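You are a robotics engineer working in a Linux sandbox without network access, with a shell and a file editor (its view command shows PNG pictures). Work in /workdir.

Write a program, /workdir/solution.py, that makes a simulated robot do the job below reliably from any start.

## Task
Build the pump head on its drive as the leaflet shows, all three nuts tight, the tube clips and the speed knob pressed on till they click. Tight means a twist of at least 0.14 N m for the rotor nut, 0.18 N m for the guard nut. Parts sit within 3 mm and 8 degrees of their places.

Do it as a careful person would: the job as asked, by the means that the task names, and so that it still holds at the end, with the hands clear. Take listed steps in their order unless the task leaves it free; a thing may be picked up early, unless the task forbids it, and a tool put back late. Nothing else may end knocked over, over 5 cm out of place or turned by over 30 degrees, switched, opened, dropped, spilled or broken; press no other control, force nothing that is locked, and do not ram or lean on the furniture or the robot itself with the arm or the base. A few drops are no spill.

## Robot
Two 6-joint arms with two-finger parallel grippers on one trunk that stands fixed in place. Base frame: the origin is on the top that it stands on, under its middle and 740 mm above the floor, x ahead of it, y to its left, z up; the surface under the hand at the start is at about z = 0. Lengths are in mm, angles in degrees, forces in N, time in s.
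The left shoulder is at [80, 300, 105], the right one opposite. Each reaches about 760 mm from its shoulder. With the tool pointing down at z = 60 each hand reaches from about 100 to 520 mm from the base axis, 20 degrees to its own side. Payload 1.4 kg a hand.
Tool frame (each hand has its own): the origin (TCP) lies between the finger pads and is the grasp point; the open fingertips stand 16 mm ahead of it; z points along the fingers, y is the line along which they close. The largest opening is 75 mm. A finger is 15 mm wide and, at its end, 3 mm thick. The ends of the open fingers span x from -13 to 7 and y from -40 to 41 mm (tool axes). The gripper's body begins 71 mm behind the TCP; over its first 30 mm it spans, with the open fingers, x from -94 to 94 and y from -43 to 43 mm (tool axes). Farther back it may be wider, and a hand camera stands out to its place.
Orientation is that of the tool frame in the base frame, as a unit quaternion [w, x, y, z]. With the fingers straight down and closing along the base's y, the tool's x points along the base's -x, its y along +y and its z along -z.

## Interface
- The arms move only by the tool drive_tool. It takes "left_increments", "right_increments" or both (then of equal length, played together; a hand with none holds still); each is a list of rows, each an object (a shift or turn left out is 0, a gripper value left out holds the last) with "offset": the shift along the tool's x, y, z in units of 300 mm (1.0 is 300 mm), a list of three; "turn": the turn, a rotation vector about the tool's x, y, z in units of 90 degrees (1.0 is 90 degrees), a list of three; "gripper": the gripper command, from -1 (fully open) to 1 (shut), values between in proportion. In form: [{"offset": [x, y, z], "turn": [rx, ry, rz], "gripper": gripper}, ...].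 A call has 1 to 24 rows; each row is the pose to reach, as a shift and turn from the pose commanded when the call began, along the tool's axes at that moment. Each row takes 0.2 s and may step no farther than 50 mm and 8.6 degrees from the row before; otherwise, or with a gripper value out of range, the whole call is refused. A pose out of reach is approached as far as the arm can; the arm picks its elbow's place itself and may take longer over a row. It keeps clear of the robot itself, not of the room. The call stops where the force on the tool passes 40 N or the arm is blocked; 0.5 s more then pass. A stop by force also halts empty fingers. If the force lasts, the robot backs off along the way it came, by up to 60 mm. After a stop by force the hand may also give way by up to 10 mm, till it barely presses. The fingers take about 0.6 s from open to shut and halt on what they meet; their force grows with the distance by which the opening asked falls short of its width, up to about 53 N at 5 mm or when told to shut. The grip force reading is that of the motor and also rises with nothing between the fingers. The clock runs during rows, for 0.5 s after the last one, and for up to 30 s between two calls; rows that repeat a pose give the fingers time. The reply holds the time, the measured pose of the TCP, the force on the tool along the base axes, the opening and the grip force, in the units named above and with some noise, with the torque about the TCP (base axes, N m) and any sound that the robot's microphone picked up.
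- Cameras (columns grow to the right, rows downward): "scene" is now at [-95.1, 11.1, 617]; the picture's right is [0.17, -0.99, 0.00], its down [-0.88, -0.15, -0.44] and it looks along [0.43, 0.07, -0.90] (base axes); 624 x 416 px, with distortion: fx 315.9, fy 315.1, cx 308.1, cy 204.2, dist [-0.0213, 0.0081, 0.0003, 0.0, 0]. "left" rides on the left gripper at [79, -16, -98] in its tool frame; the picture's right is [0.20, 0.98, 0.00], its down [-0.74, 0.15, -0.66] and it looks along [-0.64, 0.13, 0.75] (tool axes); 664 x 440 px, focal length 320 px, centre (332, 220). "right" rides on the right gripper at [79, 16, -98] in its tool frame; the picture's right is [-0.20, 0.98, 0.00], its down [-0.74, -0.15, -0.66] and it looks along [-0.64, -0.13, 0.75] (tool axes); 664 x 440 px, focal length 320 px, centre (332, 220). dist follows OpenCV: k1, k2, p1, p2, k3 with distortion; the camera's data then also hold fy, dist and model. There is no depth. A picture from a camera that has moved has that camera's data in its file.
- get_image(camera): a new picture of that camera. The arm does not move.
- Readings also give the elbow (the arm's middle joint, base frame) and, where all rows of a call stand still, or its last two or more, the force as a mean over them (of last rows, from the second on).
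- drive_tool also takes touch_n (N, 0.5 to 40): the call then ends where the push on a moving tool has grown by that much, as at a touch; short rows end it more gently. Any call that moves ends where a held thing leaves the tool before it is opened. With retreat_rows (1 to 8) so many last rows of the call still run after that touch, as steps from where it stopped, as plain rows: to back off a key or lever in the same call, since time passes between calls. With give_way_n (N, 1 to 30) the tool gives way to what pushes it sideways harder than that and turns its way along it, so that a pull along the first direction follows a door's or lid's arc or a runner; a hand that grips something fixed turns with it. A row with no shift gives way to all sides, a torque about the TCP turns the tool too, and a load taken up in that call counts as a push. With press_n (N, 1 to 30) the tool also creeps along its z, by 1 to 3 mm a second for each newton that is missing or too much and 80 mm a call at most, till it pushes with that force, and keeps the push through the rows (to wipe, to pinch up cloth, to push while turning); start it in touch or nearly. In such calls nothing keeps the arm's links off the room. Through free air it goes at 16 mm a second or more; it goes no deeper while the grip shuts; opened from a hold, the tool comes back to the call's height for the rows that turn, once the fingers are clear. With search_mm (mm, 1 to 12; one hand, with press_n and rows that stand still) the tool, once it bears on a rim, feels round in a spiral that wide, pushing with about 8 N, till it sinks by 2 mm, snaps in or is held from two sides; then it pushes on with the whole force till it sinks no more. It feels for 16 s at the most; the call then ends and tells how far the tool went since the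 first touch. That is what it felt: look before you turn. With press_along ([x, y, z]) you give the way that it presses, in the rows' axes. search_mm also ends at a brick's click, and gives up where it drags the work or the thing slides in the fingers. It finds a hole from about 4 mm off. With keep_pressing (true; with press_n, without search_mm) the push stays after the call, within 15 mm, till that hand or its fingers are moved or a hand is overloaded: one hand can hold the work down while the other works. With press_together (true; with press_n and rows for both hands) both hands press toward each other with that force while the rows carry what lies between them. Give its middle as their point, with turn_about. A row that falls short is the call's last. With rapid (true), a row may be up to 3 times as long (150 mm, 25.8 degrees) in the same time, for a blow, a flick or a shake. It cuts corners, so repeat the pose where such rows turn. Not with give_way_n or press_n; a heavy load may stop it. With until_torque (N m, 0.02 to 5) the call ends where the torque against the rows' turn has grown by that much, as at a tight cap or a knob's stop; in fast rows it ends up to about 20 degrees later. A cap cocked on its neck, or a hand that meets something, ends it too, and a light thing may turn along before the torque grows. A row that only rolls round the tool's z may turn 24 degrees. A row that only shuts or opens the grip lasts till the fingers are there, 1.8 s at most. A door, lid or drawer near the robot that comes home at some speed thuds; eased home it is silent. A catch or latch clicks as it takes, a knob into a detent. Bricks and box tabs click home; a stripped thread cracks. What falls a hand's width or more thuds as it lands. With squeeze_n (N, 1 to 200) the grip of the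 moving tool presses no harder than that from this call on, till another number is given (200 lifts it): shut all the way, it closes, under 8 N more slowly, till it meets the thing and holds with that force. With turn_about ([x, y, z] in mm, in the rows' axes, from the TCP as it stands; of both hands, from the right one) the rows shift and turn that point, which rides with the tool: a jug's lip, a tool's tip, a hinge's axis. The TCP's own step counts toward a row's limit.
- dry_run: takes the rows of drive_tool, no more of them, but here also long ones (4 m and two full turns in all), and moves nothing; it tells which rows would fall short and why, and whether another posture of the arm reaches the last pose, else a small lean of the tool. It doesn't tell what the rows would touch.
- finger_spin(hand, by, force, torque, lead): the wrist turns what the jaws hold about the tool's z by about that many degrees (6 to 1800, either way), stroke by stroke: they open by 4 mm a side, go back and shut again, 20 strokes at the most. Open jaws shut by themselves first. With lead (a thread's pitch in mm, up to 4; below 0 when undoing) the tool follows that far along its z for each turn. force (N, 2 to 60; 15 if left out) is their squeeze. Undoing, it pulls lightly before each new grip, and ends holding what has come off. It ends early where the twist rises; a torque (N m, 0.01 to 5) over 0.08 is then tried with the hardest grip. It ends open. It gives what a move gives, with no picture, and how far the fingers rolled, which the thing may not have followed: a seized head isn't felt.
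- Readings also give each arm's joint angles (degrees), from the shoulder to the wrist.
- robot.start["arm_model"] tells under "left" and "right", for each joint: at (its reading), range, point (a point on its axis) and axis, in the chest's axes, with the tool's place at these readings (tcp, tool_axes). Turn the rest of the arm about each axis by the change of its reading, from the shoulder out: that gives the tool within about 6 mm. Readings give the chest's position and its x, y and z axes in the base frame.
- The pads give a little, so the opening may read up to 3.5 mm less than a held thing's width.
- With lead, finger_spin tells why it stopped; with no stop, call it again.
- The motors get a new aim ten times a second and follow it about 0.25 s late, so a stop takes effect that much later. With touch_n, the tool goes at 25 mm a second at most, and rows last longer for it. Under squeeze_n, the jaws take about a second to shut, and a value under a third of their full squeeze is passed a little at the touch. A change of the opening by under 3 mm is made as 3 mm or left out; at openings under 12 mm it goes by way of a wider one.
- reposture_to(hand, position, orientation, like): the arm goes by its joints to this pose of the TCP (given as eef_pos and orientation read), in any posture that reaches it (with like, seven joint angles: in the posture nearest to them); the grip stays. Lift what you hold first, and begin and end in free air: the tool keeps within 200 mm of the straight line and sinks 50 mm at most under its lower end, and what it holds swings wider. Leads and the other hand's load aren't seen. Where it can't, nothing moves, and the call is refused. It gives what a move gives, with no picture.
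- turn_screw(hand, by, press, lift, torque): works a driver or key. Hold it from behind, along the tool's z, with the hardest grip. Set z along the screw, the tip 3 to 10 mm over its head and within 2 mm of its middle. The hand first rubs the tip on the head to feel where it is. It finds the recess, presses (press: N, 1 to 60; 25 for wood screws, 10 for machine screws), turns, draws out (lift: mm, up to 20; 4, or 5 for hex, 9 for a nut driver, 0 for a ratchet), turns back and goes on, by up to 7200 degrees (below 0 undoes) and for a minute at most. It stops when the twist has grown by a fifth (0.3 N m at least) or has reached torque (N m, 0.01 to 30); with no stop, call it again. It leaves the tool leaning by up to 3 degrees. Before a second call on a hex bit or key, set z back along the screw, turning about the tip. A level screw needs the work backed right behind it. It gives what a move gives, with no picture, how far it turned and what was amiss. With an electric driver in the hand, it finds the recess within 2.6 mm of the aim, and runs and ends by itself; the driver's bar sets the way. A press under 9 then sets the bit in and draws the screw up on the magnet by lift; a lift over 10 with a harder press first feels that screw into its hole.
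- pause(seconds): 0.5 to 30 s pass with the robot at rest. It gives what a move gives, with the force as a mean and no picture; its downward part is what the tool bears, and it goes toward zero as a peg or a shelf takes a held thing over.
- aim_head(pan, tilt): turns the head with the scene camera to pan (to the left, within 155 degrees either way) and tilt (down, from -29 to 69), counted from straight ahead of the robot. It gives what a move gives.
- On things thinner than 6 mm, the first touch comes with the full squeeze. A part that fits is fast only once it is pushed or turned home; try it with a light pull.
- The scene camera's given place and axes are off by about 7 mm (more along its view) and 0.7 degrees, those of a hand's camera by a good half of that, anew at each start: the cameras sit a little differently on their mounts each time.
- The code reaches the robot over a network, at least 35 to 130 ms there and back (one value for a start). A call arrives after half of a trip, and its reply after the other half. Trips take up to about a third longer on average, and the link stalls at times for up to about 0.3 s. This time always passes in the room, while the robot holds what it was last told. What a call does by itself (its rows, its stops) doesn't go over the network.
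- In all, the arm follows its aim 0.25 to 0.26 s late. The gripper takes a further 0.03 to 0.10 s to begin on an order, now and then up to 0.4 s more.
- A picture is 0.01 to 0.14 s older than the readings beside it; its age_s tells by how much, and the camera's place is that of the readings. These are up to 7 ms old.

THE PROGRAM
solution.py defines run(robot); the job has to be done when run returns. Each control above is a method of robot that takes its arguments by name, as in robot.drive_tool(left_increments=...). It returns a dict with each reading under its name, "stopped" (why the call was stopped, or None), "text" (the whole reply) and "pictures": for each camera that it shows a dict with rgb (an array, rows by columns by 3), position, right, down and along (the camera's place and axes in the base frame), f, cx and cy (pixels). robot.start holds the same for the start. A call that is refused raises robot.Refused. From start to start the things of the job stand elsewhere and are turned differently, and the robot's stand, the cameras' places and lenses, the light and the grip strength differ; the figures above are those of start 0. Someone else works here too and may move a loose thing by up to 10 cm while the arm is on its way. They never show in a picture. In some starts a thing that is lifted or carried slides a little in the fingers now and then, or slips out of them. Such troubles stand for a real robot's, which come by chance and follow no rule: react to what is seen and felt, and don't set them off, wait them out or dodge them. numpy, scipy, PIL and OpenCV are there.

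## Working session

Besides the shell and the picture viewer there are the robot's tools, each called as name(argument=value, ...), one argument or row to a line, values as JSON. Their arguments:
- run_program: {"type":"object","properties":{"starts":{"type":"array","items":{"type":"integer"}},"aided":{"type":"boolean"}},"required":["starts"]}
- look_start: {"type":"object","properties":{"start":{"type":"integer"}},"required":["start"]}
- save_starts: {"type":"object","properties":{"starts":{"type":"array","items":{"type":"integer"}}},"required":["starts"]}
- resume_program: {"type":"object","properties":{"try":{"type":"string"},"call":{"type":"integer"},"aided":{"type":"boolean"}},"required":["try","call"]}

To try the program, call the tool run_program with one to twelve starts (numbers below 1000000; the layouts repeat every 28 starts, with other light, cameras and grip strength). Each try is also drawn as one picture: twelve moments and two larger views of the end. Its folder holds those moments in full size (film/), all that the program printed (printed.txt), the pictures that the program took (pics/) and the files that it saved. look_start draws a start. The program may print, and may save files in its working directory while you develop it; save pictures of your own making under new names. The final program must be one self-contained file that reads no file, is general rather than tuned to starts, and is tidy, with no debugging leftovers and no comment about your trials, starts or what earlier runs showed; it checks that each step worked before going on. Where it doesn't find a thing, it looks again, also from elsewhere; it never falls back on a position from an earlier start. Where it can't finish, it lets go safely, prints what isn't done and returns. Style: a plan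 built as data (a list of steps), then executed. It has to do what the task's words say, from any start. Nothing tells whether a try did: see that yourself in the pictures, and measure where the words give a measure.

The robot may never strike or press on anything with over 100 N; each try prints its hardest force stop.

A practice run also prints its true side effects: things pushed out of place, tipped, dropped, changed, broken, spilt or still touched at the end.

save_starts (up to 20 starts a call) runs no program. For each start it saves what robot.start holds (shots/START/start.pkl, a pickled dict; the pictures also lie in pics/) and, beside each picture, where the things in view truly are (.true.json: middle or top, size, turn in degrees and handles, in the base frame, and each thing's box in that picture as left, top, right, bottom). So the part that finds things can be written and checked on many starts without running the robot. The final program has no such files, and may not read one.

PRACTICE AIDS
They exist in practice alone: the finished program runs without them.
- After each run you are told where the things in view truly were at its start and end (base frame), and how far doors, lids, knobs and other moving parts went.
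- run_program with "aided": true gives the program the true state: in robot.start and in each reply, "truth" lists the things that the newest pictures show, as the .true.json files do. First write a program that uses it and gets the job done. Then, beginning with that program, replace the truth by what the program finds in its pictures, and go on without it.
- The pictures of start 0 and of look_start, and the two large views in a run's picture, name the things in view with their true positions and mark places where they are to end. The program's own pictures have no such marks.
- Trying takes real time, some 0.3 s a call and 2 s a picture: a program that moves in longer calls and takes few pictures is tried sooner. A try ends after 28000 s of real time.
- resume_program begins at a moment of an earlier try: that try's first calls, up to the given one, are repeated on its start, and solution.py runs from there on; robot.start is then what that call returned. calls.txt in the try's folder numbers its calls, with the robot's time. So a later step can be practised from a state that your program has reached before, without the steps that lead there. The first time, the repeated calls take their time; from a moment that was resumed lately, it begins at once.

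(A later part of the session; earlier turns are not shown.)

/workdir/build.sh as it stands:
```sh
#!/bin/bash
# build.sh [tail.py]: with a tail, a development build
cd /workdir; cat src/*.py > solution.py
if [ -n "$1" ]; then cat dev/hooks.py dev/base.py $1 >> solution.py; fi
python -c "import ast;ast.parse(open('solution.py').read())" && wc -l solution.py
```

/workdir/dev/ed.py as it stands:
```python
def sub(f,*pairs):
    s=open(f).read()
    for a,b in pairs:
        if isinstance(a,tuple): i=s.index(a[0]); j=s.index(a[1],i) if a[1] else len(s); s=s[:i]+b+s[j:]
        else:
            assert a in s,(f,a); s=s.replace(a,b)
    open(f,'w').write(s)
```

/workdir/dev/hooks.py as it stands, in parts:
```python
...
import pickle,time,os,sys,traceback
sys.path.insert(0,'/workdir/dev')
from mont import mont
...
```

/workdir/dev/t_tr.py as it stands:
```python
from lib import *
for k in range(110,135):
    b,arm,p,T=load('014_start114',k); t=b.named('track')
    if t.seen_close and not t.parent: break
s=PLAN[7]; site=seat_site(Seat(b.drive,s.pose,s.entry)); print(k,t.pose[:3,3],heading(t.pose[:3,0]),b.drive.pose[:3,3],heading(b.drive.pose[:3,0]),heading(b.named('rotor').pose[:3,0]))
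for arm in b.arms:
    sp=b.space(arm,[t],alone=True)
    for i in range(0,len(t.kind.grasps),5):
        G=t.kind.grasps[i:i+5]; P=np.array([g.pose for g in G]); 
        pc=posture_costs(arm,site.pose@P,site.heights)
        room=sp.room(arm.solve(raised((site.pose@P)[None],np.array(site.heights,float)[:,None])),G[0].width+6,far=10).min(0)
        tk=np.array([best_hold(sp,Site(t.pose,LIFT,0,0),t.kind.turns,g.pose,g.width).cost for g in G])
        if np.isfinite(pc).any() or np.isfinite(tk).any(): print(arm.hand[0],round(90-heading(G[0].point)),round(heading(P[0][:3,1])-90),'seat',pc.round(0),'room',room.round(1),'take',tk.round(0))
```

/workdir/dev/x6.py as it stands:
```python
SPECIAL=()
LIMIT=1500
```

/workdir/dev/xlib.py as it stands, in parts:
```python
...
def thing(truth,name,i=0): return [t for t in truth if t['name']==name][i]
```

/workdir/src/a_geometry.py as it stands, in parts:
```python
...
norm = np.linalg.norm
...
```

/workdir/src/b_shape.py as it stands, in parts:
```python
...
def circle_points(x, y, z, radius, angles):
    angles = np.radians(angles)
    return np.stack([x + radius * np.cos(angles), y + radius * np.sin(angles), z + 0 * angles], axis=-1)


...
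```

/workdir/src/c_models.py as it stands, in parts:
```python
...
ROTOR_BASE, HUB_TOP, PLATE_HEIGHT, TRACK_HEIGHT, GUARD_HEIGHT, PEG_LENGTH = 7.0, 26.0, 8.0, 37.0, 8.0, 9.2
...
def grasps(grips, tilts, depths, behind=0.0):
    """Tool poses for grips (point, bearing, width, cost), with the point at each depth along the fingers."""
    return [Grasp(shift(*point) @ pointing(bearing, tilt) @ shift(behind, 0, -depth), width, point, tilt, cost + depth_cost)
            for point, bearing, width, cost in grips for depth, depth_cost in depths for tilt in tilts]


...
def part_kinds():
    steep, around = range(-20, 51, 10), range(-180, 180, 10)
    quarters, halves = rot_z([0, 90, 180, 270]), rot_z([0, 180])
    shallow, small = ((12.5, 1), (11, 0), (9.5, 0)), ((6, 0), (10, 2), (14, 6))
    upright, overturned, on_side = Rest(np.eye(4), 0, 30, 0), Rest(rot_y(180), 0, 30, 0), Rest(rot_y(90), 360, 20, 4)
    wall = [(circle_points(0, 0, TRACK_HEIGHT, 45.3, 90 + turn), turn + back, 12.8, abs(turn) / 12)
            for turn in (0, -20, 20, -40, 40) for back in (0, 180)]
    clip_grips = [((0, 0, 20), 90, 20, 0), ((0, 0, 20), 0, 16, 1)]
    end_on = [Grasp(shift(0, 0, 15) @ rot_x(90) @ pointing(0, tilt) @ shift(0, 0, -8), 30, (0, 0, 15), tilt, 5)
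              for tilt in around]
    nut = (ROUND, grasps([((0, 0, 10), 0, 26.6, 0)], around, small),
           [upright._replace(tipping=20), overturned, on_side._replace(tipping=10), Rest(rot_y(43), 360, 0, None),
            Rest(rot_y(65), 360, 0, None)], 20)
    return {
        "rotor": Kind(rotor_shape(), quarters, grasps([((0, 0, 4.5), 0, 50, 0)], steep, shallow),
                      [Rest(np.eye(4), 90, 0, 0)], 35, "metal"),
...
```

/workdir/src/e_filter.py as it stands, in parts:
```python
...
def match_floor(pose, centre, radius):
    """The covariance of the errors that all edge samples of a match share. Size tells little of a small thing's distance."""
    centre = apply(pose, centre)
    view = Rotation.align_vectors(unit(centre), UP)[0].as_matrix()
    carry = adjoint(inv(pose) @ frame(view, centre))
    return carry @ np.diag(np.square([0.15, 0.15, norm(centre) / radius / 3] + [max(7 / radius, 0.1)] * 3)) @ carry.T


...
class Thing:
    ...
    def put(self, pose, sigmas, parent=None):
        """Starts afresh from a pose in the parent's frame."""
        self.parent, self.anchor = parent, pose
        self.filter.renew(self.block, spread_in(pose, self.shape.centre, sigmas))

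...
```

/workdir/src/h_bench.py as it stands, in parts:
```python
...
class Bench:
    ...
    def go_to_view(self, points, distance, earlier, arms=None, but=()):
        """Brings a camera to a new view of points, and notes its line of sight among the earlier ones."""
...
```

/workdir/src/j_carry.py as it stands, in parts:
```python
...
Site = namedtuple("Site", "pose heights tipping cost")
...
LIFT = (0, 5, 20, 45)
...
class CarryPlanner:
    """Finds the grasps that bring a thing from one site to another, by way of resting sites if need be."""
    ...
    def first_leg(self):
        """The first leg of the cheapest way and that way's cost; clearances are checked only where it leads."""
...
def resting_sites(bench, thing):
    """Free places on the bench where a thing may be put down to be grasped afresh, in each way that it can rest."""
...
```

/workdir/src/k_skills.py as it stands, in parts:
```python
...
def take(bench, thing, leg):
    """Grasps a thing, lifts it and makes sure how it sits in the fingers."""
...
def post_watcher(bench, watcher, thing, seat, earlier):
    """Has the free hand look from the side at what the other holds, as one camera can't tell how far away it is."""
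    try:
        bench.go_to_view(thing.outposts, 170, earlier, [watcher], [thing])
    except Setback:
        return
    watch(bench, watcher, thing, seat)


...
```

```bash
cd /workdir && cat > /tmp/e6.py <<'EOF'
import sys; sys.path.insert(0,'/workdir/dev')
from ed import sub
sub('src/c_models.py',
 (('    wall = [(circle_points','    clip_grips'),'''    across_wall = [(turn, 45.3, 12.8, abs(turn) / 12) for turn in (0, -20, 20, -40, 40)] + [(turn, 55.7, 34.8, 0) for turn in (-90, 90)]
    wall = [(circle_points(0, 0, TRACK_HEIGHT, radius, 90 + turn), turn + back, width, cost)
            for turn, radius, width, cost in across_wall for back in (0, 180)]
'''))
sub('src/k_skills.py',("bench.go_to_view(thing.outposts, 170, earlier, [watcher], [thing])","bench.go_to_view(thing.outposts, 260, earlier, [watcher], [thing])"))
sub('src/e_filter.py',("np.square([0.15, 0.15, norm(centre) / radius / 3] + [max(7 / radius, 0.1)] * 3)","np.square([max(norm(centre) / 1300, 0.15)] * 2 + [norm(centre) / radius / 3]\n                                     + [max(7 / radius, 0.1)] * 3)"))
EOF
python /tmp/e6.py; cd dev; cat >> t_tr.py <<'EOF'
leg,c=CarryPlanner(b,t,[Site(t.pose,LIFT,0,0),*resting_sites(b,t),site]).first_leg(); print(k,leg.arm.hand,t.kind.grasps[leg.grasp][1:],c,leg.take.cost,leg.put.cost,leg.site is site)
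EOF
python t_tr.py | grep -v "^. -*[24]0 "
```

```text
116 [331.54 432.8   -0.  ] -113.82194130120635 [351.64  35.58   0.  ] -90.88608066059035 -6.111619193723022
l 0 0 seat [inf inf 14.  2.  4.] room [-50.  -50.    4.5   4.1   3.4] take [inf inf inf inf inf]
l 0 -180 seat [inf inf inf inf inf] room [-50. -50. -50. -50. -50.] take [0. 0. 1. 2. 4.]
l 90 90 seat [inf inf  1.  2.  4.] room [-50.  -50.    4.2   4.3   3.7] take [1. 0. 1. 2. 4.]
l -90 90 seat [inf  2.  0.  2.  4.] room [-50.    2.3   2.5   3.    2.9] take [1. 0. 1. 2. 4.]
l -90 -90 seat [inf inf inf inf inf] room [-50. -50. -50. -50. -50.] take [31. inf inf inf inf]
r 0 -180 seat [inf inf inf inf  4.] room [-50.  -50.  -50.  -50.    3.8] take [inf inf inf inf inf]
r 90 90 seat [inf inf  6.  2.  4.] room [-50.  -50.    4.2   4.3   3.7] take [inf inf inf inf inf]
116 left (34.8, array([55.7,  0. , 37. ]), 20, 0) 28.524305720102838 0.5287438008432542 2.9955619192595853 True
```

```bash
cd /workdir && sed -i 's/LIMIT=1500/LIMIT=1300/' dev/x6.py && ./build.sh dev/x6.py
```

```text
2578 solution.py
```

run_program(
  starts=[140,141,142,143,145,147,148,149,150,153,157,161],
  aided=true,
)

```text
start 140: the program ran to its end; ended at 668 s after 481 calls; force stops 0; side effects: none; picture: runs/015_start140/film.png
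truly, at the start (base frame, mm): pump drive middle [370.0, 55.0, 57.0], turned 92.0 degrees; pump rotor middle [252.0, 237.0, 17.0], turned 157.0 degrees; rotor plate middle [132.0, 216.0, 4.0], turned -118.0 degrees; tube track middle [414.0, 383.0, 19.0], turned 104.0 degrees; rotor guard middle [244.0, 78.0, 14.0], turned -89.0 degrees; roller middle [476.0, -36.0, 9.0], turned -14.0 degrees; roller middle [187.0, 105.0, 9.0], turned -10.0 degrees; roller middle [522.0, -191.0, 9.0], turned 89.0 degrees; roller middle [426.0, -160.0, 23.0], turned -41.0 degrees; rotor nut middle [343.0, -215.0, 22.0], turned 165.0 degrees; guard nut middle [206.0, -164.0, 8.0], turned 5.0 degrees; guard nut middle [420.0, -295.0, 8.0], turned -171.0 degrees; blue tube clip middle [216.0, -213.0, 8.0], turned 39.0 degrees; red tube clip middle [224.0, -76.0, 8.0], turned -7.0 degrees; speed knob middle [200.0, 6.0, 10.0], turned 170.0 degrees; collection tube middle [385.0, -365.0, 42.0], turned -90.0 degrees
truly, at the end (base frame, mm): pump drive middle [370.0, 55.0, 57.0], turned 92.0 degrees; pump rotor middle [361.0, 27.0, 72.0], turned -93.0 degrees; rotor plate middle [132.0, 216.0, 4.0], turned -118.0 degrees; tube track middle [414.0, 383.0, 19.0], turned 104.0 degrees; rotor guard middle [244.0, 78.0, 14.0], turned -89.0 degrees; roller middle [379.0, 44.0, 72.0], turned -2.0 degrees; roller middle [342.0, 11.0, 72.0], turned 31.0 degrees; roller middle [378.0, 9.0, 72.0], turned -125.0 degrees; roller middle [344.0, 46.0, 72.0], turned 38.0 degrees; rotor nut middle [343.0, -215.0, 22.0], turned 165.0 degrees; guard nut middle [206.0, -164.0, 8.0], turned 5.0 degrees; guard nut middle [420.0, -295.0, 8.0], turned -171.0 degrees; blue tube clip middle [216.0, -213.0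, 8.0], turned 39.0 degrees; red tube clip middle [224.0, -76.0, 8.0], turned -7.0 degrees; speed knob middle [200.0, 6.0, 10.0], turned 170.0 degrees; collection tube middle [309.0, -365.0, 42.0], turned -90.0 degrees
rotor: done
roller 1: done
roller 2: a pose is out of the arm's reach
roller 2: a pose is out of the arm's reach
roller 2: the roller 2 has slipped
roller 2: done
roller 3: done
roller 4: done
plate: no grasp brings the plate to its seat
plate: no grasp brings the plate to its seat
plate: no grasp brings the plate to its seat
plate: no grasp brings the plate to its seat
plate: no grasp brings the plate to its seat
plate: no grasp brings the plate to its seat
plate: no grasp brings the plate to its seat
Not done: plate, rotor nut, track, blue clip, red clip, guard, guard nut 1, guard nut 2, knob

start 141: the program ran to its end; ended at 1300 s after 916 calls; force stops 0; side effects: ph nut1 is still touched; picture: runs/015_start141/film.png
truly, at the start (base frame, mm): pump drive middle [405.0, 67.0, 57.0], turned -90.0 degrees; pump rotor middle [347.0, 257.0, 17.0], turned -100.0 degrees; rotor plate middle [298.0, 383.0, 4.0], turned -97.0 degrees; tube track middle [486.0, 383.0, 19.0], turned 9.0 degrees; rotor guard middle [251.0, 102.0, 14.0], turned -85.0 degrees; roller middle [180.0, -122.0, 9.0], turned 126.0 degrees; roller middle [375.0, -306.0, 9.0], turned 164.0 degrees; roller middle [217.0, -13.0, 9.0], turned -92.0 degrees; roller middle [173.0, 23.0, 9.0], turned 55.0 degrees; rotor nut middle [159.0, -51.0, 8.0], turned -133.0 degrees; guard nut middle [258.0, -242.0, 8.0], turned -130.0 degrees; guard nut middle [265.0, -304.0, 8.0], turned 88.0 degrees; blue tube clip middle [456.0, -84.0, 8.0], turned 156.0 degrees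; red tube clip middle [206.0, -296.0, 8.0], turned 54.0 degrees; speed knob middle [452.0, -211.0, 24.0], turned 91.0 degrees; collection tube middle [385.0, -365.0, 42.0], turned -90.0 degrees
truly, at the end (base frame, mm): pump drive middle [405.0, 67.0, 57.0], turned -90.0 degrees; pump rotor middle [415.0, 95.0, 72.0], turned -88.0 degrees; rotor plate middle [415.0, 94.0, 86.0], turned -177.0 degrees; tube track middle [424.0, 94.0, 74.0], turned -91.0 degrees; rotor guard middle [416.0, 95.0, 96.0], turned -91.0 degrees; roller middle [397.0, 111.0, 72.0], turned -159.0 degrees; roller middle [398.0, 76.0, 72.0], turned 46.0 degrees; rotor nut middle [415.0, 95.0, 99.0], turned 1.0 degrees; guard nut middle [415.0, 31.0, 109.0], turned 135.0 degrees; guard nut middle [416.0, 159.0, 108.0], turned 172.0 degrees; blue tube clip middle [354.0, 121.0, 72.0], turned 87.0 degrees; red tube clip middle [353.0, 69.0, 72.0], turned 88.0 degrees; speed knob middle [452.0, -211.0, 24.0], turned 91.0 degrees; pump leaflet middle [599.0, 92.0, 133.0], turned -89.0 degrees; guard rest middle [251.0, 102.0, 5.0], turned -85.0 degrees; collection tube middle [309.0, -365.0, 42.0], turned -90.0 degrees
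rotor: done
roller 1: done
roller 2: done
roller 3: done
roller 4: done
plate: done
rotor nut: done
track: done
blue clip: done
red clip: done
guard: done
guard nut 1: done
ts}, **options)
  File "solution.py", line 2491, in call
    if DEV.t>LIMIT: raise RuntimeError('dev time limit')
                    ^^^^^^^^^^^^^^^^^^^^^^^^^^^^^^^^^^^^
RuntimeError: dev time limit

start 142: the program ran to its end; ended at 1301 s after 931 calls; force stops 0; side effects: none; picture: runs/015_start142/film.png
truly, at the start (base frame, mm): pump drive middle [347.0, 50.0, 57.0], turned -90.0 degrees; pump rotor middle [413.0, 227.0, 17.0], turned 19.0 degrees; rotor plate middle [240.0, 225.0, 4.0], turned 23.0 degrees; tube track middle [329.0, 441.0, 19.0], turned -113.0 degrees; rotor guard middle [202.0, 80.0, 14.0], turned -97.0 degrees; roller middle [463.0, 26.0, 9.0], turned 15.0 degrees; roller middle [499.0, -166.0, 9.0], turned -75.0 degrees; roller middle [272.0, -237.0, 9.0], turned 167.0 degrees; roller middle [545.0, -210.0, 9.0], turned 18.0 degrees; rotor nut middle [414.0, -269.0, 8.0], turned 113.0 degrees; guard nut middle [274.0, -286.0, 8.0], turned 106.0 degrees; guard nut middle [220.0, -213.0, 8.0], turned -120.0 degrees; blue tube clip middle [163.0, -35.0, 8.0], turned 105.0 degrees; red tube clip middle [341.0, -306.0, 8.0], turned 33.0 degrees; speed knob middle [199.0, -83.0, 10.0], turned 131.0 degrees; collection tube middle [385.0, -365.0, 42.0], turned -90.0 degrees
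truly, at the end (base frame, mm): pump drive middle [347.0, 50.0, 57.0], turned -90.0 degrees; pump rotor middle [357.0, 78.0, 72.0], turned -4.0 degrees; rotor plate middle [357.0, 77.0, 86.0], turned -4.0 degrees; tube track middle [366.0, 77.0, 74.0], turned -90.0 degrees; rotor guard middle [357.0, 77.0, 96.0], turned -90.0 degrees; roller middle [341.0, 96.0, 72.0], turned 25.0 degrees; roller middle [339.0, 61.0, 72.0], turned 72.0 degrees; rotor nut middle [357.0, 78.0, 99.0], turned -112.0 degrees; guard nut middle [274.0, -286.0, 8.0], turned 106.0 degrees; guard nut middle [357.0, 142.0, 113.0], turned 95.0 degrees; blue tube clip middle [295.0, 104.0, 72.0], turned 90.0 degrees; red tube clip middle [295.0, 52.0, 72.0], turned 90.0 degrees; speed knob middle [199.0, -83.0, 10.0], turned 131.0 degrees; guard rest middle [202.0, 80.0, 5.0], turned -97.0 degrees; collection tube middle [309.0, -365.0, 42.0], turned -90.0 degrees; collection tube middle [347.0, -365.0, 42.0], turned -90.0 degrees
rotor: the hand met something
rotor: done
roller 1: done
roller 2: done
roller 3: done
roller 4: done
plate: done
rotor nut: done
track: done
blue clip: the arm met something on its way
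blue clip: done
red clip: done
guard: done
ts}, **options)
  File "solution.py", line 2491, in call
    if DEV.t>LIMIT: raise RuntimeError('dev time limit')
                    ^^^^^^^^^^^^^^^^^^^^^^^^^^^^^^^^^^^^
RuntimeError: dev time limit

start 143: the program ran to its end; ended at 1301 s after 930 calls; force stops 0; side effects: ph nut2 is still touched; picture: runs/015_start143/film.png
truly, at the start (base frame, mm): pump drive middle [360.0, 110.0, 57.0], turned -89.0 degrees; pump rotor middle [426.0, 285.0, 17.0], turned 19.0 degrees; rotor plate middle [383.0, 515.0, 4.0], turned -82.0 degrees; tube track middle [231.0, 332.0, 19.0], turned -76.0 degrees; rotor guard middle [229.0, 145.0, 14.0], turned -88.0 degrees; roller middle [159.0, 86.0, 9.0], turned -120.0 degrees; roller middle [427.0, -284.0, 9.0], turned -154.0 degrees; roller middle [227.0, -184.0, 9.0], turned -118.0 degrees; roller middle [253.0, -59.0, 9.0], turned -86.0 degrees; rotor nut middle [470.0, -193.0, 22.0], turned -125.0 degrees; guard nut middle [545.0, -194.0, 8.0], turned 79.0 degrees; guard nut middle [375.0, -49.0, 8.0], turned 140.0 degrees; blue tube clip middle [161.0, -144.0, 8.0], turned 150.0 degrees; red tube clip middle [478.0, -255.0, 8.0], turned -70.0 degrees; speed knob middle [493.0, -45.0, 13.0], turned -4.0 degrees; collection tube middle [385.0, -365.0, 42.0], turned -90.0 degrees
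truly, at the end (base frame, mm): pump drive middle [360.0, 110.0, 57.0], turned -89.0 degrees; pump rotor middle [370.0, 138.0, 72.0], turned 90.0 degrees; rotor plate middle [369.0, 137.0, 86.0], turned -90.0 degrees; tube track middle [378.0, 138.0, 74.0], turned -89.0 degrees; rotor guard middle [369.0, 137.0, 96.0], turned -89.0 degrees; roller middle [352.0, 120.0, 72.0], turned -125.0 degrees; roller middle [352.0, 155.0, 72.0], turned -147.0 degrees; rotor nut middle [370.0, 138.0, 99.0], turned 39.0 degrees; guard nut middle [369.0, 202.0, 108.0], turned -6.0 degrees; guard nut middle [371.0, 74.0, 108.0], turned 16.0 degrees; blue tube clip middle [307.0, 163.0, 72.0], turned 90.0 degrees; red tube clip middle [308.0, 111.0, 72.0], turned 91.0 degrees; speed knob middle [493.0, -45.0, 13.0], turned -4.0 degrees; guard rest middle [229.0, 145.0, 5.0], turned -88.0 degrees; collection tube middle [309.0, -365.0, 42.0], turned -90.0 degrees; peg board middle [386.0, -137.0, 11.0], turned -85.0 degrees
rotor: done
roller 1: done
roller 2: done
roller 3: done
roller 4: done
plate: done
rotor nut: the arm met something on its way
rotor nut: the rotor nut has slipped
rotor nut: done
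track: done
blue clip: done
red clip: done
guard: done
guard nut 1: done
ts}, **options)
  File "solution.py", line 2491, in call
    if DEV.t>LIMIT: raise RuntimeError('dev time limit')
                    ^^^^^^^^^^^^^^^^^^^^^^^^^^^^^^^^^^^^
RuntimeError: dev time limit

start 145: the program ran to its end; ended at 143 s after 102 calls; force stops 0; side effects: none; picture: runs/015_start145/film.png
truly, at the start (base frame, mm): pump drive middle [365.0, -27.0, 57.0], turned -90.0 degrees; pump rotor middle [247.0, 140.0, 17.0], turned 162.0 degrees; rotor plate middle [291.0, 278.0, 4.0], turned 116.0 degrees; tube track middle [480.0, 313.0, 19.0], turned 118.0 degrees; rotor guard middle [228.0, -53.0, 14.0], turned -88.0 degrees; roller middle [262.0, 78.0, 9.0], turned 164.0 degrees; roller middle [459.0, -174.0, 9.0], turned 55.0 degrees; roller middle [446.0, -394.0, 9.0], turned -60.0 degrees; roller middle [472.0, 55.0, 9.0], turned 94.0 degrees; rotor nut middle [489.0, -267.0, 11.0], turned 63.0 degrees; guard nut middle [398.0, -367.0, 13.0], turned -180.0 degrees; guard nut middle [265.0, -312.0, 8.0], turned 175.0 degrees; blue tube clip middle [136.0, -98.0, 8.0], turned 112.0 degrees; red tube clip middle [361.0, -172.0, 8.0], turned -104.0 degrees; speed knob middle [263.0, -217.0, 10.0], turned 72.0 degrees; peg board middle [385.0, -275.0, 11.0], turned -90.0 degrees
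truly, at the end (base frame, mm): pump drive middle [365.0, -27.0, 57.0], turned -90.0 degrees; pump rotor middle [247.0, 140.0, 17.0], turned 162.0 degrees; rotor plate middle [291.0, 278.0, 4.0], turned 116.0 degrees; tube track middle [480.0, 313.0, 19.0], turned 118.0 degrees; rotor guard middle [228.0, -53.0, 14.0], turned -88.0 degrees; roller middle [262.0, 78.0, 9.0], turned 164.0 degrees; roller middle [459.0, -174.0, 9.0], turned 55.0 degrees; roller middle [446.0, -394.0, 9.0], turned -60.0 degrees; roller middle [472.0, 55.0, 9.0], turned 94.0 degrees; rotor nut middle [489.0, -267.0, 11.0], turned 63.0 degrees; guard nut middle [398.0, -367.0, 13.0], turned -180.0 degrees; guard nut middle [265.0, -312.0, 8.0], turned 175.0 degrees; blue tube clip middle [136.0, -98.0, 8.0], turned 112.0 degrees; red tube clip middle [361.0, -172.0, 8.0], turned -104.0 degrees; speed knob middle [263.0, -217.0, 10.0], turned 72.0 degrees; collection tube middle [309.0, -465.0, 42.0], turned -90.0 degrees
rotor: no grasp brings the rotor to its seat
rotor: no grasp brings the rotor to its seat
rotor: no grasp brings the rotor to its seat
rotor: no grasp brings the rotor to its seat
rotor: no grasp brings the rotor to its seat
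rotor: no grasp brings the rotor to its seat
rotor: no grasp brings the rotor to its seat
Not done: rotor, roller 1, roller 2, roller 3, roller 4, plate, rotor nut, track, blue clip, red clip, guard, guard nut 1, guard nut 2, knob

start 147: the program ran to its end; ended at 1180 s after 750 calls; force stops 0; side effects: none; picture: runs/015_start147/film.png
truly, at the start (base frame, mm): pump drive middle [358.0, -18.0, 57.0], turned -56.0 degrees; pump rotor middle [79.0, -89.0, 17.0], turned -71.0 degrees; rotor plate middle [115.0, 58.0, 4.0], turned -14.0 degrees; tube track middle [198.0, 208.0, 19.0], turned -117.0 degrees; rotor guard middle [265.0, -133.0, 14.0], turned -46.0 degrees; roller middle [319.0, -257.0, 9.0], turned 154.0 degrees; roller middle [640.0, -138.0, 9.0], turned 50.0 degrees; roller middle [353.0, -303.0, 9.0], turned -19.0 degrees; roller middle [421.0, -206.0, 9.0], turned 155.0 degrees; rotor nut middle [484.0, -138.0, 8.0], turned -128.0 degrees; guard nut middle [376.0, -240.0, 8.0], turned -21.0 degrees; guard nut middle [508.0, -358.0, 8.0], turned 147.0 degrees; blue tube clip middle [683.0, -214.0, 8.0], turned -34.0 degrees; red tube clip middle [431.0, -265.0, 8.0], turned -126.0 degrees; speed knob middle [454.0, -327.0, 10.0], turned 121.0 degrees; peg board middle [537.0, -205.0, 11.0], turned -45.0 degrees
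truly, at the end (base frame, mm): pump drive middle [358.0, -18.0, 57.0], turned -56.0 degrees; pump rotor middle [352.0, 11.0, 72.0], turned -57.0 degrees; rotor plate middle [352.0, 10.0, 86.0], turned 34.0 degrees; tube track middle [359.0, 15.0, 74.0], turned -56.0 degrees; rotor guard middle [265.0, -133.0, 14.0], turned -46.0 degrees; roller middle [327.0, 15.0, 72.0], turned 128.0 degrees; roller middle [357.0, 35.0, 72.0], turned 128.0 degrees; roller middle [376.0, 5.0, 72.0], turned -1.0 degrees; roller middle [347.0, -14.0, 72.0], turned -97.0 degrees; rotor nut middle [351.0, 11.0, 99.0], turned -77.0 degrees; guard nut middle [376.0, -240.0, 8.0], turned -21.0 degrees; guard nut middle [508.0, -358.0, 8.0], turned 147.0 degrees; blue tube clip middle [683.0, -214.0, 8.0], turned -34.0 degrees; red tube clip middle [431.0, -265.0, 8.0], turned -126.0 degrees; speed knob middle [454.0, -327.0, 10.0], turned 121.0 degrees; guard rest middle [265.0, -133.0, 5.0], turned -46.0 degrees
rotor: the rotor is nowhere to be seen
rotor: done
roller 1: done
roller 2: done
roller 3: done
roller 4: done
plate: done
rotor nut: done
track: done
blue clip: no grasp brings the blue clip to its seat
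blue clip: no grasp brings the blue clip to its seat
blue clip: no grasp brings the blue clip to its seat
blue clip: no grasp brings the blue clip to its seat
blue clip: no grasp brings the blue clip to its seat
blue clip: no grasp brings the blue clip to its seat
blue clip: no grasp brings the blue clip to its seat
Not done: blue clip, red clip, guard, guard nut 1, guard nut 2, knob

start 148: the program ran to its end; ended at 1304 s after 897 calls; force stops 0; side effects: ph nut2 is still touched; picture: runs/015_start148/film.png
truly, at the start (base frame, mm): pump drive middle [365.0, 115.0, 57.0], turned -88.0 degrees; pump rotor middle [180.0, 243.0, 17.0], turned 27.0 degrees; rotor plate middle [247.0, 358.0, 4.0], turned 50.0 degrees; tube track middle [404.0, 330.0, 19.0], turned -168.0 degrees; rotor guard middle [215.0, 113.0, 14.0], turned -83.0 degrees; roller middle [243.0, -96.0, 9.0], turned 83.0 degrees; roller middle [353.0, -289.0, 9.0], turned -180.0 degrees; roller middle [534.0, -157.0, 9.0], turned 72.0 degrees; roller middle [492.0, -229.0, 9.0], turned -40.0 degrees; rotor nut middle [183.0, -20.0, 8.0], turned 159.0 degrees; guard nut middle [366.0, -70.0, 8.0], turned -173.0 degrees; guard nut middle [189.0, -145.0, 8.0], turned -51.0 degrees; blue tube clip middle [270.0, -41.0, 8.0], turned -1.0 degrees; red tube clip middle [191.0, -78.0, 8.0], turned -77.0 degrees; speed knob middle [474.0, 39.0, 10.0], turned 177.0 degrees; collection tube middle [385.0, -365.0, 42.0], turned -90.0 degrees
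truly, at the end (base frame, mm): pump drive middle [365.0, 115.0, 57.0], turned -88.0 degrees; pump rotor middle [374.0, 142.0, 72.0], turned 87.0 degrees; rotor plate middle [374.0, 142.0, 86.0], turned -3.0 degrees; tube track middle [383.0, 142.0, 74.0], turned -89.0 degrees; rotor guard middle [374.0, 142.0, 96.0], turned -88.0 degrees; roller middle [356.0, 125.0, 72.0], turned 126.0 degrees; roller middle [357.0, 161.0, 72.0], turned 64.0 degrees; rotor nut middle [374.0, 142.0, 99.0], turned -172.0 degrees; guard nut middle [366.0, -70.0, 8.0], turned -173.0 degrees; guard nut middle [373.0, 206.0, 114.0], turned 51.0 degrees; blue tube clip middle [312.0, 166.0, 72.0], turned 92.0 degrees; red tube clip middle [313.0, 114.0, 72.0], turned 91.0 degrees; speed knob middle [474.0, 39.0, 10.0], turned 177.0 degrees; collection tube middle [309.0, -365.0, 42.0], turned -90.0 degrees; guard rest middle [215.0, 113.0, 5.0], turned -83.0 degrees; collection tube middle [347.0, -365.0, 42.0], turned -90.0 degrees
rotor: done
roller 1: done
roller 2: done
roller 3: done
roller 4: a straight move is out of the arm's reach
roller 4: done
plate: the hand met something
plate: done
rotor nut: done
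track: done
blue clip: done
red clip: done
guard: done
ts}, **options)
  File "solution.py", line 2491, in call
    if DEV.t>LIMIT: raise RuntimeError('dev time limit')
                    ^^^^^^^^^^^^^^^^^^^^^^^^^^^^^^^^^^^^
RuntimeError: dev time limit

start 149: the program ran to its end; ended at 249 s after 170 calls; force stops 0; side effects: none; picture: runs/015_start149/film.png
truly, at the start (base frame, mm): pump drive middle [365.0, 73.0, 57.0], turned -90.0 degrees; pump rotor middle [151.0, 154.0, 17.0], turned 96.0 degrees; rotor plate middle [365.0, 480.0, 4.0], turned 105.0 degrees; tube track middle [487.0, 438.0, 19.0], turned -112.0 degrees; rotor guard middle [198.0, 6.0, 14.0], turned -93.0 degrees; roller middle [276.0, -102.0, 9.0], turned 95.0 degrees; roller middle [378.0, -272.0, 9.0], turned 99.0 degrees; roller middle [439.0, -191.0, 23.0], turned 31.0 degrees; roller middle [191.0, -132.0, 9.0], turned 123.0 degrees; rotor nut middle [473.0, -3.0, 8.0], turned -21.0 degrees; guard nut middle [239.0, -163.0, 8.0], turned 159.0 degrees; guard nut middle [257.0, -255.0, 8.0], turned -74.0 degrees; blue tube clip middle [407.0, -72.0, 8.0], turned 118.0 degrees; red tube clip middle [323.0, -287.0, 8.0], turned 85.0 degrees; speed knob middle [502.0, -164.0, 10.0], turned -164.0 degrees; collection tube middle [385.0, -365.0, 42.0], turned -90.0 degrees
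truly, at the end (base frame, mm): pump drive middle [365.0, 73.0, 57.0], turned -90.0 degrees; pump rotor middle [151.0, 154.0, 17.0], turned 96.0 degrees; rotor plate middle [365.0, 480.0, 4.0], turned 105.0 degrees; tube track middle [487.0, 438.0, 19.0], turned -112.0 degrees; rotor guard middle [198.0, 6.0, 14.0], turned -93.0 degrees; roller middle [276.0, -102.0, 9.0], turned 95.0 degrees; roller middle [378.0, -272.0, 9.0], turned 99.0 degrees; roller middle [439.0, -191.0, 23.0], turned 31.0 degrees; roller middle [191.0, -132.0, 9.0], turned 123.0 degrees; rotor nut middle [473.0, -3.0, 8.0], turned -21.0 degrees; guard nut middle [239.0, -163.0, 8.0], turned 159.0 degrees; guard nut middle [257.0, -255.0, 8.0], turned -74.0 degrees; blue tube clip middle [407.0, -72.0, 8.0], turned 118.0 degrees; red tube clip middle [323.0, -287.0, 8.0], turned 85.0 degrees; speed knob middle [502.0, -164.0, 10.0], turned -164.0 degrees; collection tube middle [309.0, -365.0, 42.0], turned -90.0 degrees
rotor: the drive is not where it was seen
rotor: the drive is not where it was seen
rotor: the drive is not where it was seen
rotor: the drive is not where it was seen
rotor: the drive is not where it was seen
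rotor: the drive is not where it was seen
rotor: the drive is not where it was seen
Not done: rotor, roller 1, roller 2, roller 3, roller 4, plate, rotor nut, track, blue clip, red clip, guard, guard nut 1, guard nut 2, knob

start 150: the program ran to its end; ended at 1301 s after 897 calls; force stops 0; side effects: ph nut2 is still touched; picture: runs/015_start150/film.png
truly, at the start (base frame, mm): pump drive middle [383.0, 51.0, 57.0], turned -90.0 degrees; pump rotor middle [281.0, 242.0, 17.0], turned 79.0 degrees; rotor plate middle [331.0, 319.0, 4.0], turned -79.0 degrees; tube track middle [603.0, 363.0, 19.0], turned 74.0 degrees; rotor guard middle [217.0, 61.0, 14.0], turned -82.0 degrees; roller middle [350.0, -191.0, 23.0], turned 92.0 degrees; roller middle [485.0, -270.0, 9.0], turned 138.0 degrees; roller middle [175.0, -116.0, 9.0], turned 163.0 degrees; roller middle [349.0, -88.0, 10.0], turned 0.0 degrees; rotor nut middle [164.0, 98.0, 8.0], turned 44.0 degrees; guard nut middle [264.0, -80.0, 8.0], turned 68.0 degrees; guard nut middle [325.0, -304.0, 8.0], turned -92.0 degrees; blue tube clip middle [245.0, -142.0, 8.0], turned 100.0 degrees; red tube clip middle [198.0, -202.0, 8.0], turned -136.0 degrees; speed knob middle [408.0, -117.0, 24.0], turned 111.0 degrees; collection tube middle [385.0, -365.0, 42.0], turned -90.0 degrees
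truly, at the end (base frame, mm): pump drive middle [383.0, 51.0, 57.0], turned -90.0 degrees; pump rotor middle [393.0, 78.0, 72.0], turned -2.0 degrees; rotor plate middle [393.0, 78.0, 86.0], turned -92.0 degrees; tube track middle [402.0, 78.0, 74.0], turned -91.0 degrees; rotor guard middle [393.0, 78.0, 96.0], turned -90.0 degrees; roller middle [412.0, 95.0, 72.0], turned 73.0 degrees; roller middle [376.0, 96.0, 72.0], turned -152.0 degrees; roller middle [375.0, 61.0, 72.0], turned 72.0 degrees; roller middle [410.0, 60.0, 72.0], turned -85.0 degrees; rotor nut middle [393.0, 78.0, 99.0], turned 179.0 degrees; guard nut middle [264.0, -80.0, 8.0], turned 68.0 degrees; guard nut middle [393.0, 142.0, 108.0], turned -41.0 degrees; blue tube clip middle [331.0, 104.0, 72.0], turned 89.0 degrees; red tube clip middle [331.0, 52.0, 72.0], turned 90.0 degrees; speed knob middle [408.0, -117.0, 24.0], turned 111.0 degrees; collection tube middle [309.0, -365.0, 42.0], turned -90.0 degrees
rotor: the rotor has moved
rotor: done
roller 1: done
roller 2: done
roller 3: done
roller 4: done
plate: done
rotor nut: done
track: done
blue clip: done
red clip: done
guard: done
ts}, **options)
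  File "solution.py", line 2491, in call
    if DEV.t>LIMIT: raise RuntimeError('dev time limit')
                    ^^^^^^^^^^^^^^^^^^^^^^^^^^^^^^^^^^^^
RuntimeError: dev time limit

start 153: the program ran to its end; ended at 1151 s after 771 calls; force stops 0; side effects: none; picture: runs/015_start153/film.png
truly, at the start (base frame, mm): pump drive middle [355.0, -50.0, 57.0], turned 93.0 degrees; pump rotor middle [369.0, 168.0, 17.0], turned -99.0 degrees; rotor plate middle [182.0, 132.0, 4.0], turned -108.0 degrees; tube track middle [515.0, 300.0, 19.0], turned 46.0 degrees; rotor guard middle [232.0, -20.0, 14.0], turned -90.0 degrees; roller middle [190.0, -75.0, 9.0], turned -110.0 degrees; roller middle [181.0, 61.0, 9.0], turned -140.0 degrees; roller middle [400.0, -194.0, 9.0], turned 14.0 degrees; roller middle [197.0, -257.0, 9.0], turned 102.0 degrees; rotor nut middle [184.0, -20.0, 8.0], turned -76.0 degrees; guard nut middle [418.0, -353.0, 12.0], turned 124.0 degrees; guard nut middle [254.0, -228.0, 8.0], turned -96.0 degrees; blue tube clip middle [293.0, -396.0, 8.0], turned 158.0 degrees; red tube clip middle [556.0, -334.0, 8.0], turned -177.0 degrees; speed knob middle [279.0, -316.0, 13.0], turned 114.0 degrees; peg board middle [385.0, -275.0, 11.0], turned -90.0 degrees
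truly, at the end (base frame, mm): pump drive middle [355.0, -50.0, 57.0], turned 93.0 degrees; pump rotor middle [346.0, -78.0, 72.0], turned -84.0 degrees; rotor plate middle [347.0, -78.0, 86.0], turned -174.0 degrees; tube track middle [338.0, -79.0, 74.0], turned -87.0 degrees; rotor guard middle [232.0, -20.0, 14.0], turned -90.0 degrees; roller middle [362.0, -58.0, 72.0], turned -60.0 degrees; roller middle [331.0, -97.0, 72.0], turned 74.0 degrees; rotor nut middle [346.0, -78.0, 99.0], turned 144.0 degrees; guard nut middle [418.0, -353.0, 12.0], turned 124.0 degrees; guard nut middle [240.0, -146.0, 8.0], turned -94.0 degrees; blue tube clip middle [293.0, -396.0, 8.0], turned 158.0 degrees; red tube clip middle [556.0, -334.0, 8.0], turned -177.0 degrees; speed knob middle [279.0, -316.0, 13.0], turned 114.0 degrees; collection tube middle [309.0, -465.0, 42.0], turned -90.0 degrees; collection tube middle [347.0, -465.0, 42.0], turned -90.0 degrees; collection tube middle [385.0, -465.0, 42.0], turned -90.0 degrees
rotor: the arm met something on its way
rotor: done
roller 1: done
roller 2: the roller 2 does not sit on its seat
roller 2: done
roller 3: done
roller 4: done
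plate: done
rotor nut: done
track: the arm met something on its way
track: done
blue clip: no grasp brings the blue clip to its seat
blue clip: no grasp brings the blue clip to its seat
blue clip: no grasp brings the blue clip to its seat
blue clip: no grasp brings the blue clip to its seat
blue clip: no grasp brings the blue clip to its seat
blue clip: no grasp brings the blue clip to its seat
blue clip: no grasp brings the blue clip to its seat
Not done: blue clip, red clip, guard, guard nut 1, guard nut 2, knob

start 157: the program ran to its end; ended at 453 s after 278 calls; force stops 0; side effects: none; picture: runs/015_start157/film.png
truly, at the start (base frame, mm): pump drive middle [396.0, 110.0, 57.0], turned -80.0 degrees; pump rotor middle [317.0, 504.0, 17.0], turned -22.0 degrees; rotor plate middle [228.0, 359.0, 4.0], turned 103.0 degrees; tube track middle [527.0, 416.0, 19.0], turned -24.0 degrees; rotor guard middle [210.0, 52.0, 14.0], turned -92.0 degrees; roller middle [288.0, 85.0, 9.0], turned -7.0 degrees; roller middle [214.0, 48.0, 13.0], turned 113.0 degrees; roller middle [276.0, -87.0, 9.0], turned -153.0 degrees; roller middle [473.0, -268.0, 10.0], turned -1.0 degrees; rotor nut middle [347.0, -280.0, 8.0], turned -13.0 degrees; guard nut middle [405.0, -261.0, 8.0], turned 114.0 degrees; guard nut middle [212.0, -224.0, 8.0], turned -40.0 degrees; blue tube clip middle [579.0, -177.0, 8.0], turned 13.0 degrees; red tube clip middle [158.0, -157.0, 8.0], turned -107.0 degrees; speed knob middle [232.0, -161.0, 10.0], turned 104.0 degrees; collection tube middle [385.0, -365.0, 42.0], turned -90.0 degrees
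truly, at the end (base frame, mm): pump drive middle [396.0, 110.0, 57.0], turned -80.0 degrees; pump rotor middle [401.0, 138.0, 72.0], turned -81.0 degrees; rotor plate middle [228.0, 359.0, 4.0], turned 103.0 degrees; tube track middle [527.0, 416.0, 19.0], turned -24.0 degrees; rotor guard middle [210.0, 52.0, 14.0], turned -92.0 degrees; roller middle [381.0, 153.0, 72.0], turned 75.0 degrees; roller middle [214.0, 48.0, 13.0], turned 113.0 degrees; roller middle [386.0, 118.0, 72.0], turned -22.0 degrees; roller middle [422.0, 123.0, 72.0], turned -133.0 degrees; rotor nut middle [347.0, -280.0, 8.0], turned -13.0 degrees; guard nut middle [405.0, -261.0, 8.0], turned 114.0 degrees; guard nut middle [212.0, -224.0, 8.0], turned -40.0 degrees; blue tube clip middle [579.0, -177.0, 8.0], turned 13.0 degrees; red tube clip middle [158.0, -157.0, 8.0], turned -107.0 degrees; speed knob middle [232.0, -161.0, 10.0], turned 104.0 degrees; collection tube middle [309.0, -365.0, 42.0], turned -90.0 degrees
rotor: done
roller 1: done
roller 2: done
roller 3: done
roller 4: no grasp brings the roller 4 to its seat
roller 4: no grasp brings the roller 4 to its seat
roller 4: no grasp brings the roller 4 to its seat
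roller 4: no grasp brings the roller 4 to its seat
roller 4: no grasp brings the roller 4 to its seat
roller 4: no grasp brings the roller 4 to its seat
roller 4: no grasp brings the roller 4 to its seat
Not done: roller 4, plate, rotor nut, track, blue clip, red clip, guard, guard nut 1, guard nut 2, knob

start 161: the program ran to its end; ended at 156 s after 106 calls; force stops 0; side effects: none; picture: runs/015_start161/film.png
truly, at the start (base frame, mm): pump drive middle [384.0, 140.0, 57.0], turned 74.0 degrees; pump rotor middle [168.0, 321.0, 17.0], turned 98.0 degrees; tube track middle [483.0, 398.0, 19.0], turned -25.0 degrees; rotor guard middle [236.0, 125.0, 14.0], turned -90.0 degrees; roller middle [362.0, -175.0, 23.0], turned 64.0 degrees; roller middle [288.0, -306.0, 9.0], turned -56.0 degrees; roller middle [465.0, -262.0, 10.0], turned -3.0 degrees; roller middle [335.0, -96.0, 9.0], turned -164.0 degrees; rotor nut middle [245.0, -24.0, 8.0], turned 126.0 degrees; guard nut middle [206.0, -126.0, 8.0], turned -38.0 degrees; guard nut middle [411.0, -276.0, 8.0], turned 18.0 degrees; blue tube clip middle [612.0, -179.0, 8.0], turned -54.0 degrees; red tube clip middle [247.0, -209.0, 8.0], turned -38.0 degrees; speed knob middle [519.0, -245.0, 10.0], turned 134.0 degrees; collection tube middle [385.0, -365.0, 42.0], turned -90.0 degrees; collection tube middle [423.0, -365.0, 42.0], turned -90.0 degrees
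truly, at the end (base frame, mm): pump drive middle [384.0, 140.0, 57.0], turned 74.0 degrees; pump rotor middle [168.0, 321.0, 17.0], turned 98.0 degrees; rotor plate middle [262.0, 451.0, 4.0], turned 12.0 degrees; tube track middle [483.0, 398.0, 19.0], turned -25.0 degrees; rotor guard middle [236.0, 125.0, 14.0], turned -90.0 degrees; roller middle [362.0, -175.0, 23.0], turned 64.0 degrees; roller middle [288.0, -306.0, 9.0], turned -56.0 degrees; roller middle [465.0, -262.0, 10.0], turned -3.0 degrees; roller middle [335.0, -96.0, 9.0], turned -164.0 degrees; rotor nut middle [245.0, -24.0, 8.0], turned 126.0 degrees; guard nut middle [206.0, -126.0, 8.0], turned -38.0 degrees; guard nut middle [411.0, -276.0, 8.0], turned 18.0 degrees; blue tube clip middle [612.0, -179.0, 8.0], turned -54.0 degrees; red tube clip middle [247.0, -209.0, 8.0], turned -38.0 degrees; speed knob middle [519.0, -245.0, 10.0], turned 134.0 degrees; collection tube middle [309.0, -365.0, 42.0], turned -90.0 degrees
rotor: no grasp brings the rotor to its seat
rotor: no grasp brings the rotor to its seat
rotor: no grasp brings the rotor to its seat
rotor: no grasp brings the rotor to its seat
rotor: no grasp brings the rotor to its seat
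rotor: no grasp brings the rotor to its seat
rotor: no grasp brings the rotor to its seat
Not done: rotor, roller 1, roller 2, roller 3, roller 4, plate, rotor nut, track, blue clip, red clip, guard, guard nut 1, guard nut 2, knob
```

```bash
cd /workdir
for s in 141 142 143 148 150; do echo $s $(grep CHECKPOINT runs/015_start$s/notes.txt | sed 's/\[[0-9]* t\([0-9]*\) p[0-9]*\] CHECKPOINT \([0-9a-z]*\).*/\1/' | tr '\n' ' ') "| downs:" $(grep -c "down 0" runs/015_start$s/notes.txt) "legs:" $(grep -c "] leg " runs/015_start$s/notes.txt); done; grep -h "REPLY" runs/015_start*/notes.txt | grep -v "snap\|twist\|torque" | cut -c1-250 | head -30
```

```text
141 98 153 211 272 335 375 575 616 729 853 884 1128 1300 | downs: 14 legs: 15
142 121 191 260 358 488 534 735 792 1010 1170 1220 1301 | downs: 17 legs: 17
143 98 180 234 268 329 366 609 641 698 777 810 1048 1301 | downs: 13 legs: 16
148 108 157 273 382 695 761 946 992 1099 1201 1245 1304 | downs: 19 legs: 14
150 124 193 308 362 427 459 652 721 899 1047 1082 1301 | downs: 17 legs: 14
[48 t77 p14] REPLY drive_tool {'stopped': 'stopped in row 4 (left hand): the held thing left the tool; the commanded pose is now the measured one', 'stopped in row 4 (left hand)': 'the held thing left the tool; the commanded pose is now the measured 
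[600 t855 p131] REPLY drive_tool {'stopped': 'stopped in row 14 (left hand): the held thing left the tool; the commanded pose is now the measured one', 'stopped in row 14 (left hand)': 'the held thing left the tool; the commanded pose is now the meas
[291 t390 p67] REPLY drive_tool {'stopped': 'stopped in row 6 (right hand): the held thing left the tool; the commanded pose is now the measured one', 'stopped in row 6 (right hand)': 'the held thing left the tool; the commanded pose is now the measu
[494 t711 p126] REPLY drive_tool {'stopped': 'stopped in row 4 (left hand): the held thing left the tool; the commanded pose is now the measured one', 'stopped in row 4 (left hand)': 'the held thing left the tool; the commanded pose is now the measur
[54 t84 p15] REPLY drive_tool {'stopped': 'stopped in row 5 (left hand): the held thing left the tool; the commanded pose is now the measured one', 'heard': 'thud', 'stopped in row 5 (left hand)': 'the held thing left the tool; the commanded pose is 
[649 t983 p156] REPLY drive_tool {'stopped': 'stopped in row 7 (left hand): the held thing left the tool; the commanded pose is now the measured one', 'heard': 'thud', 'stopped in row 7 (left hand)': 'the held thing left the tool; the commanded pose 
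```

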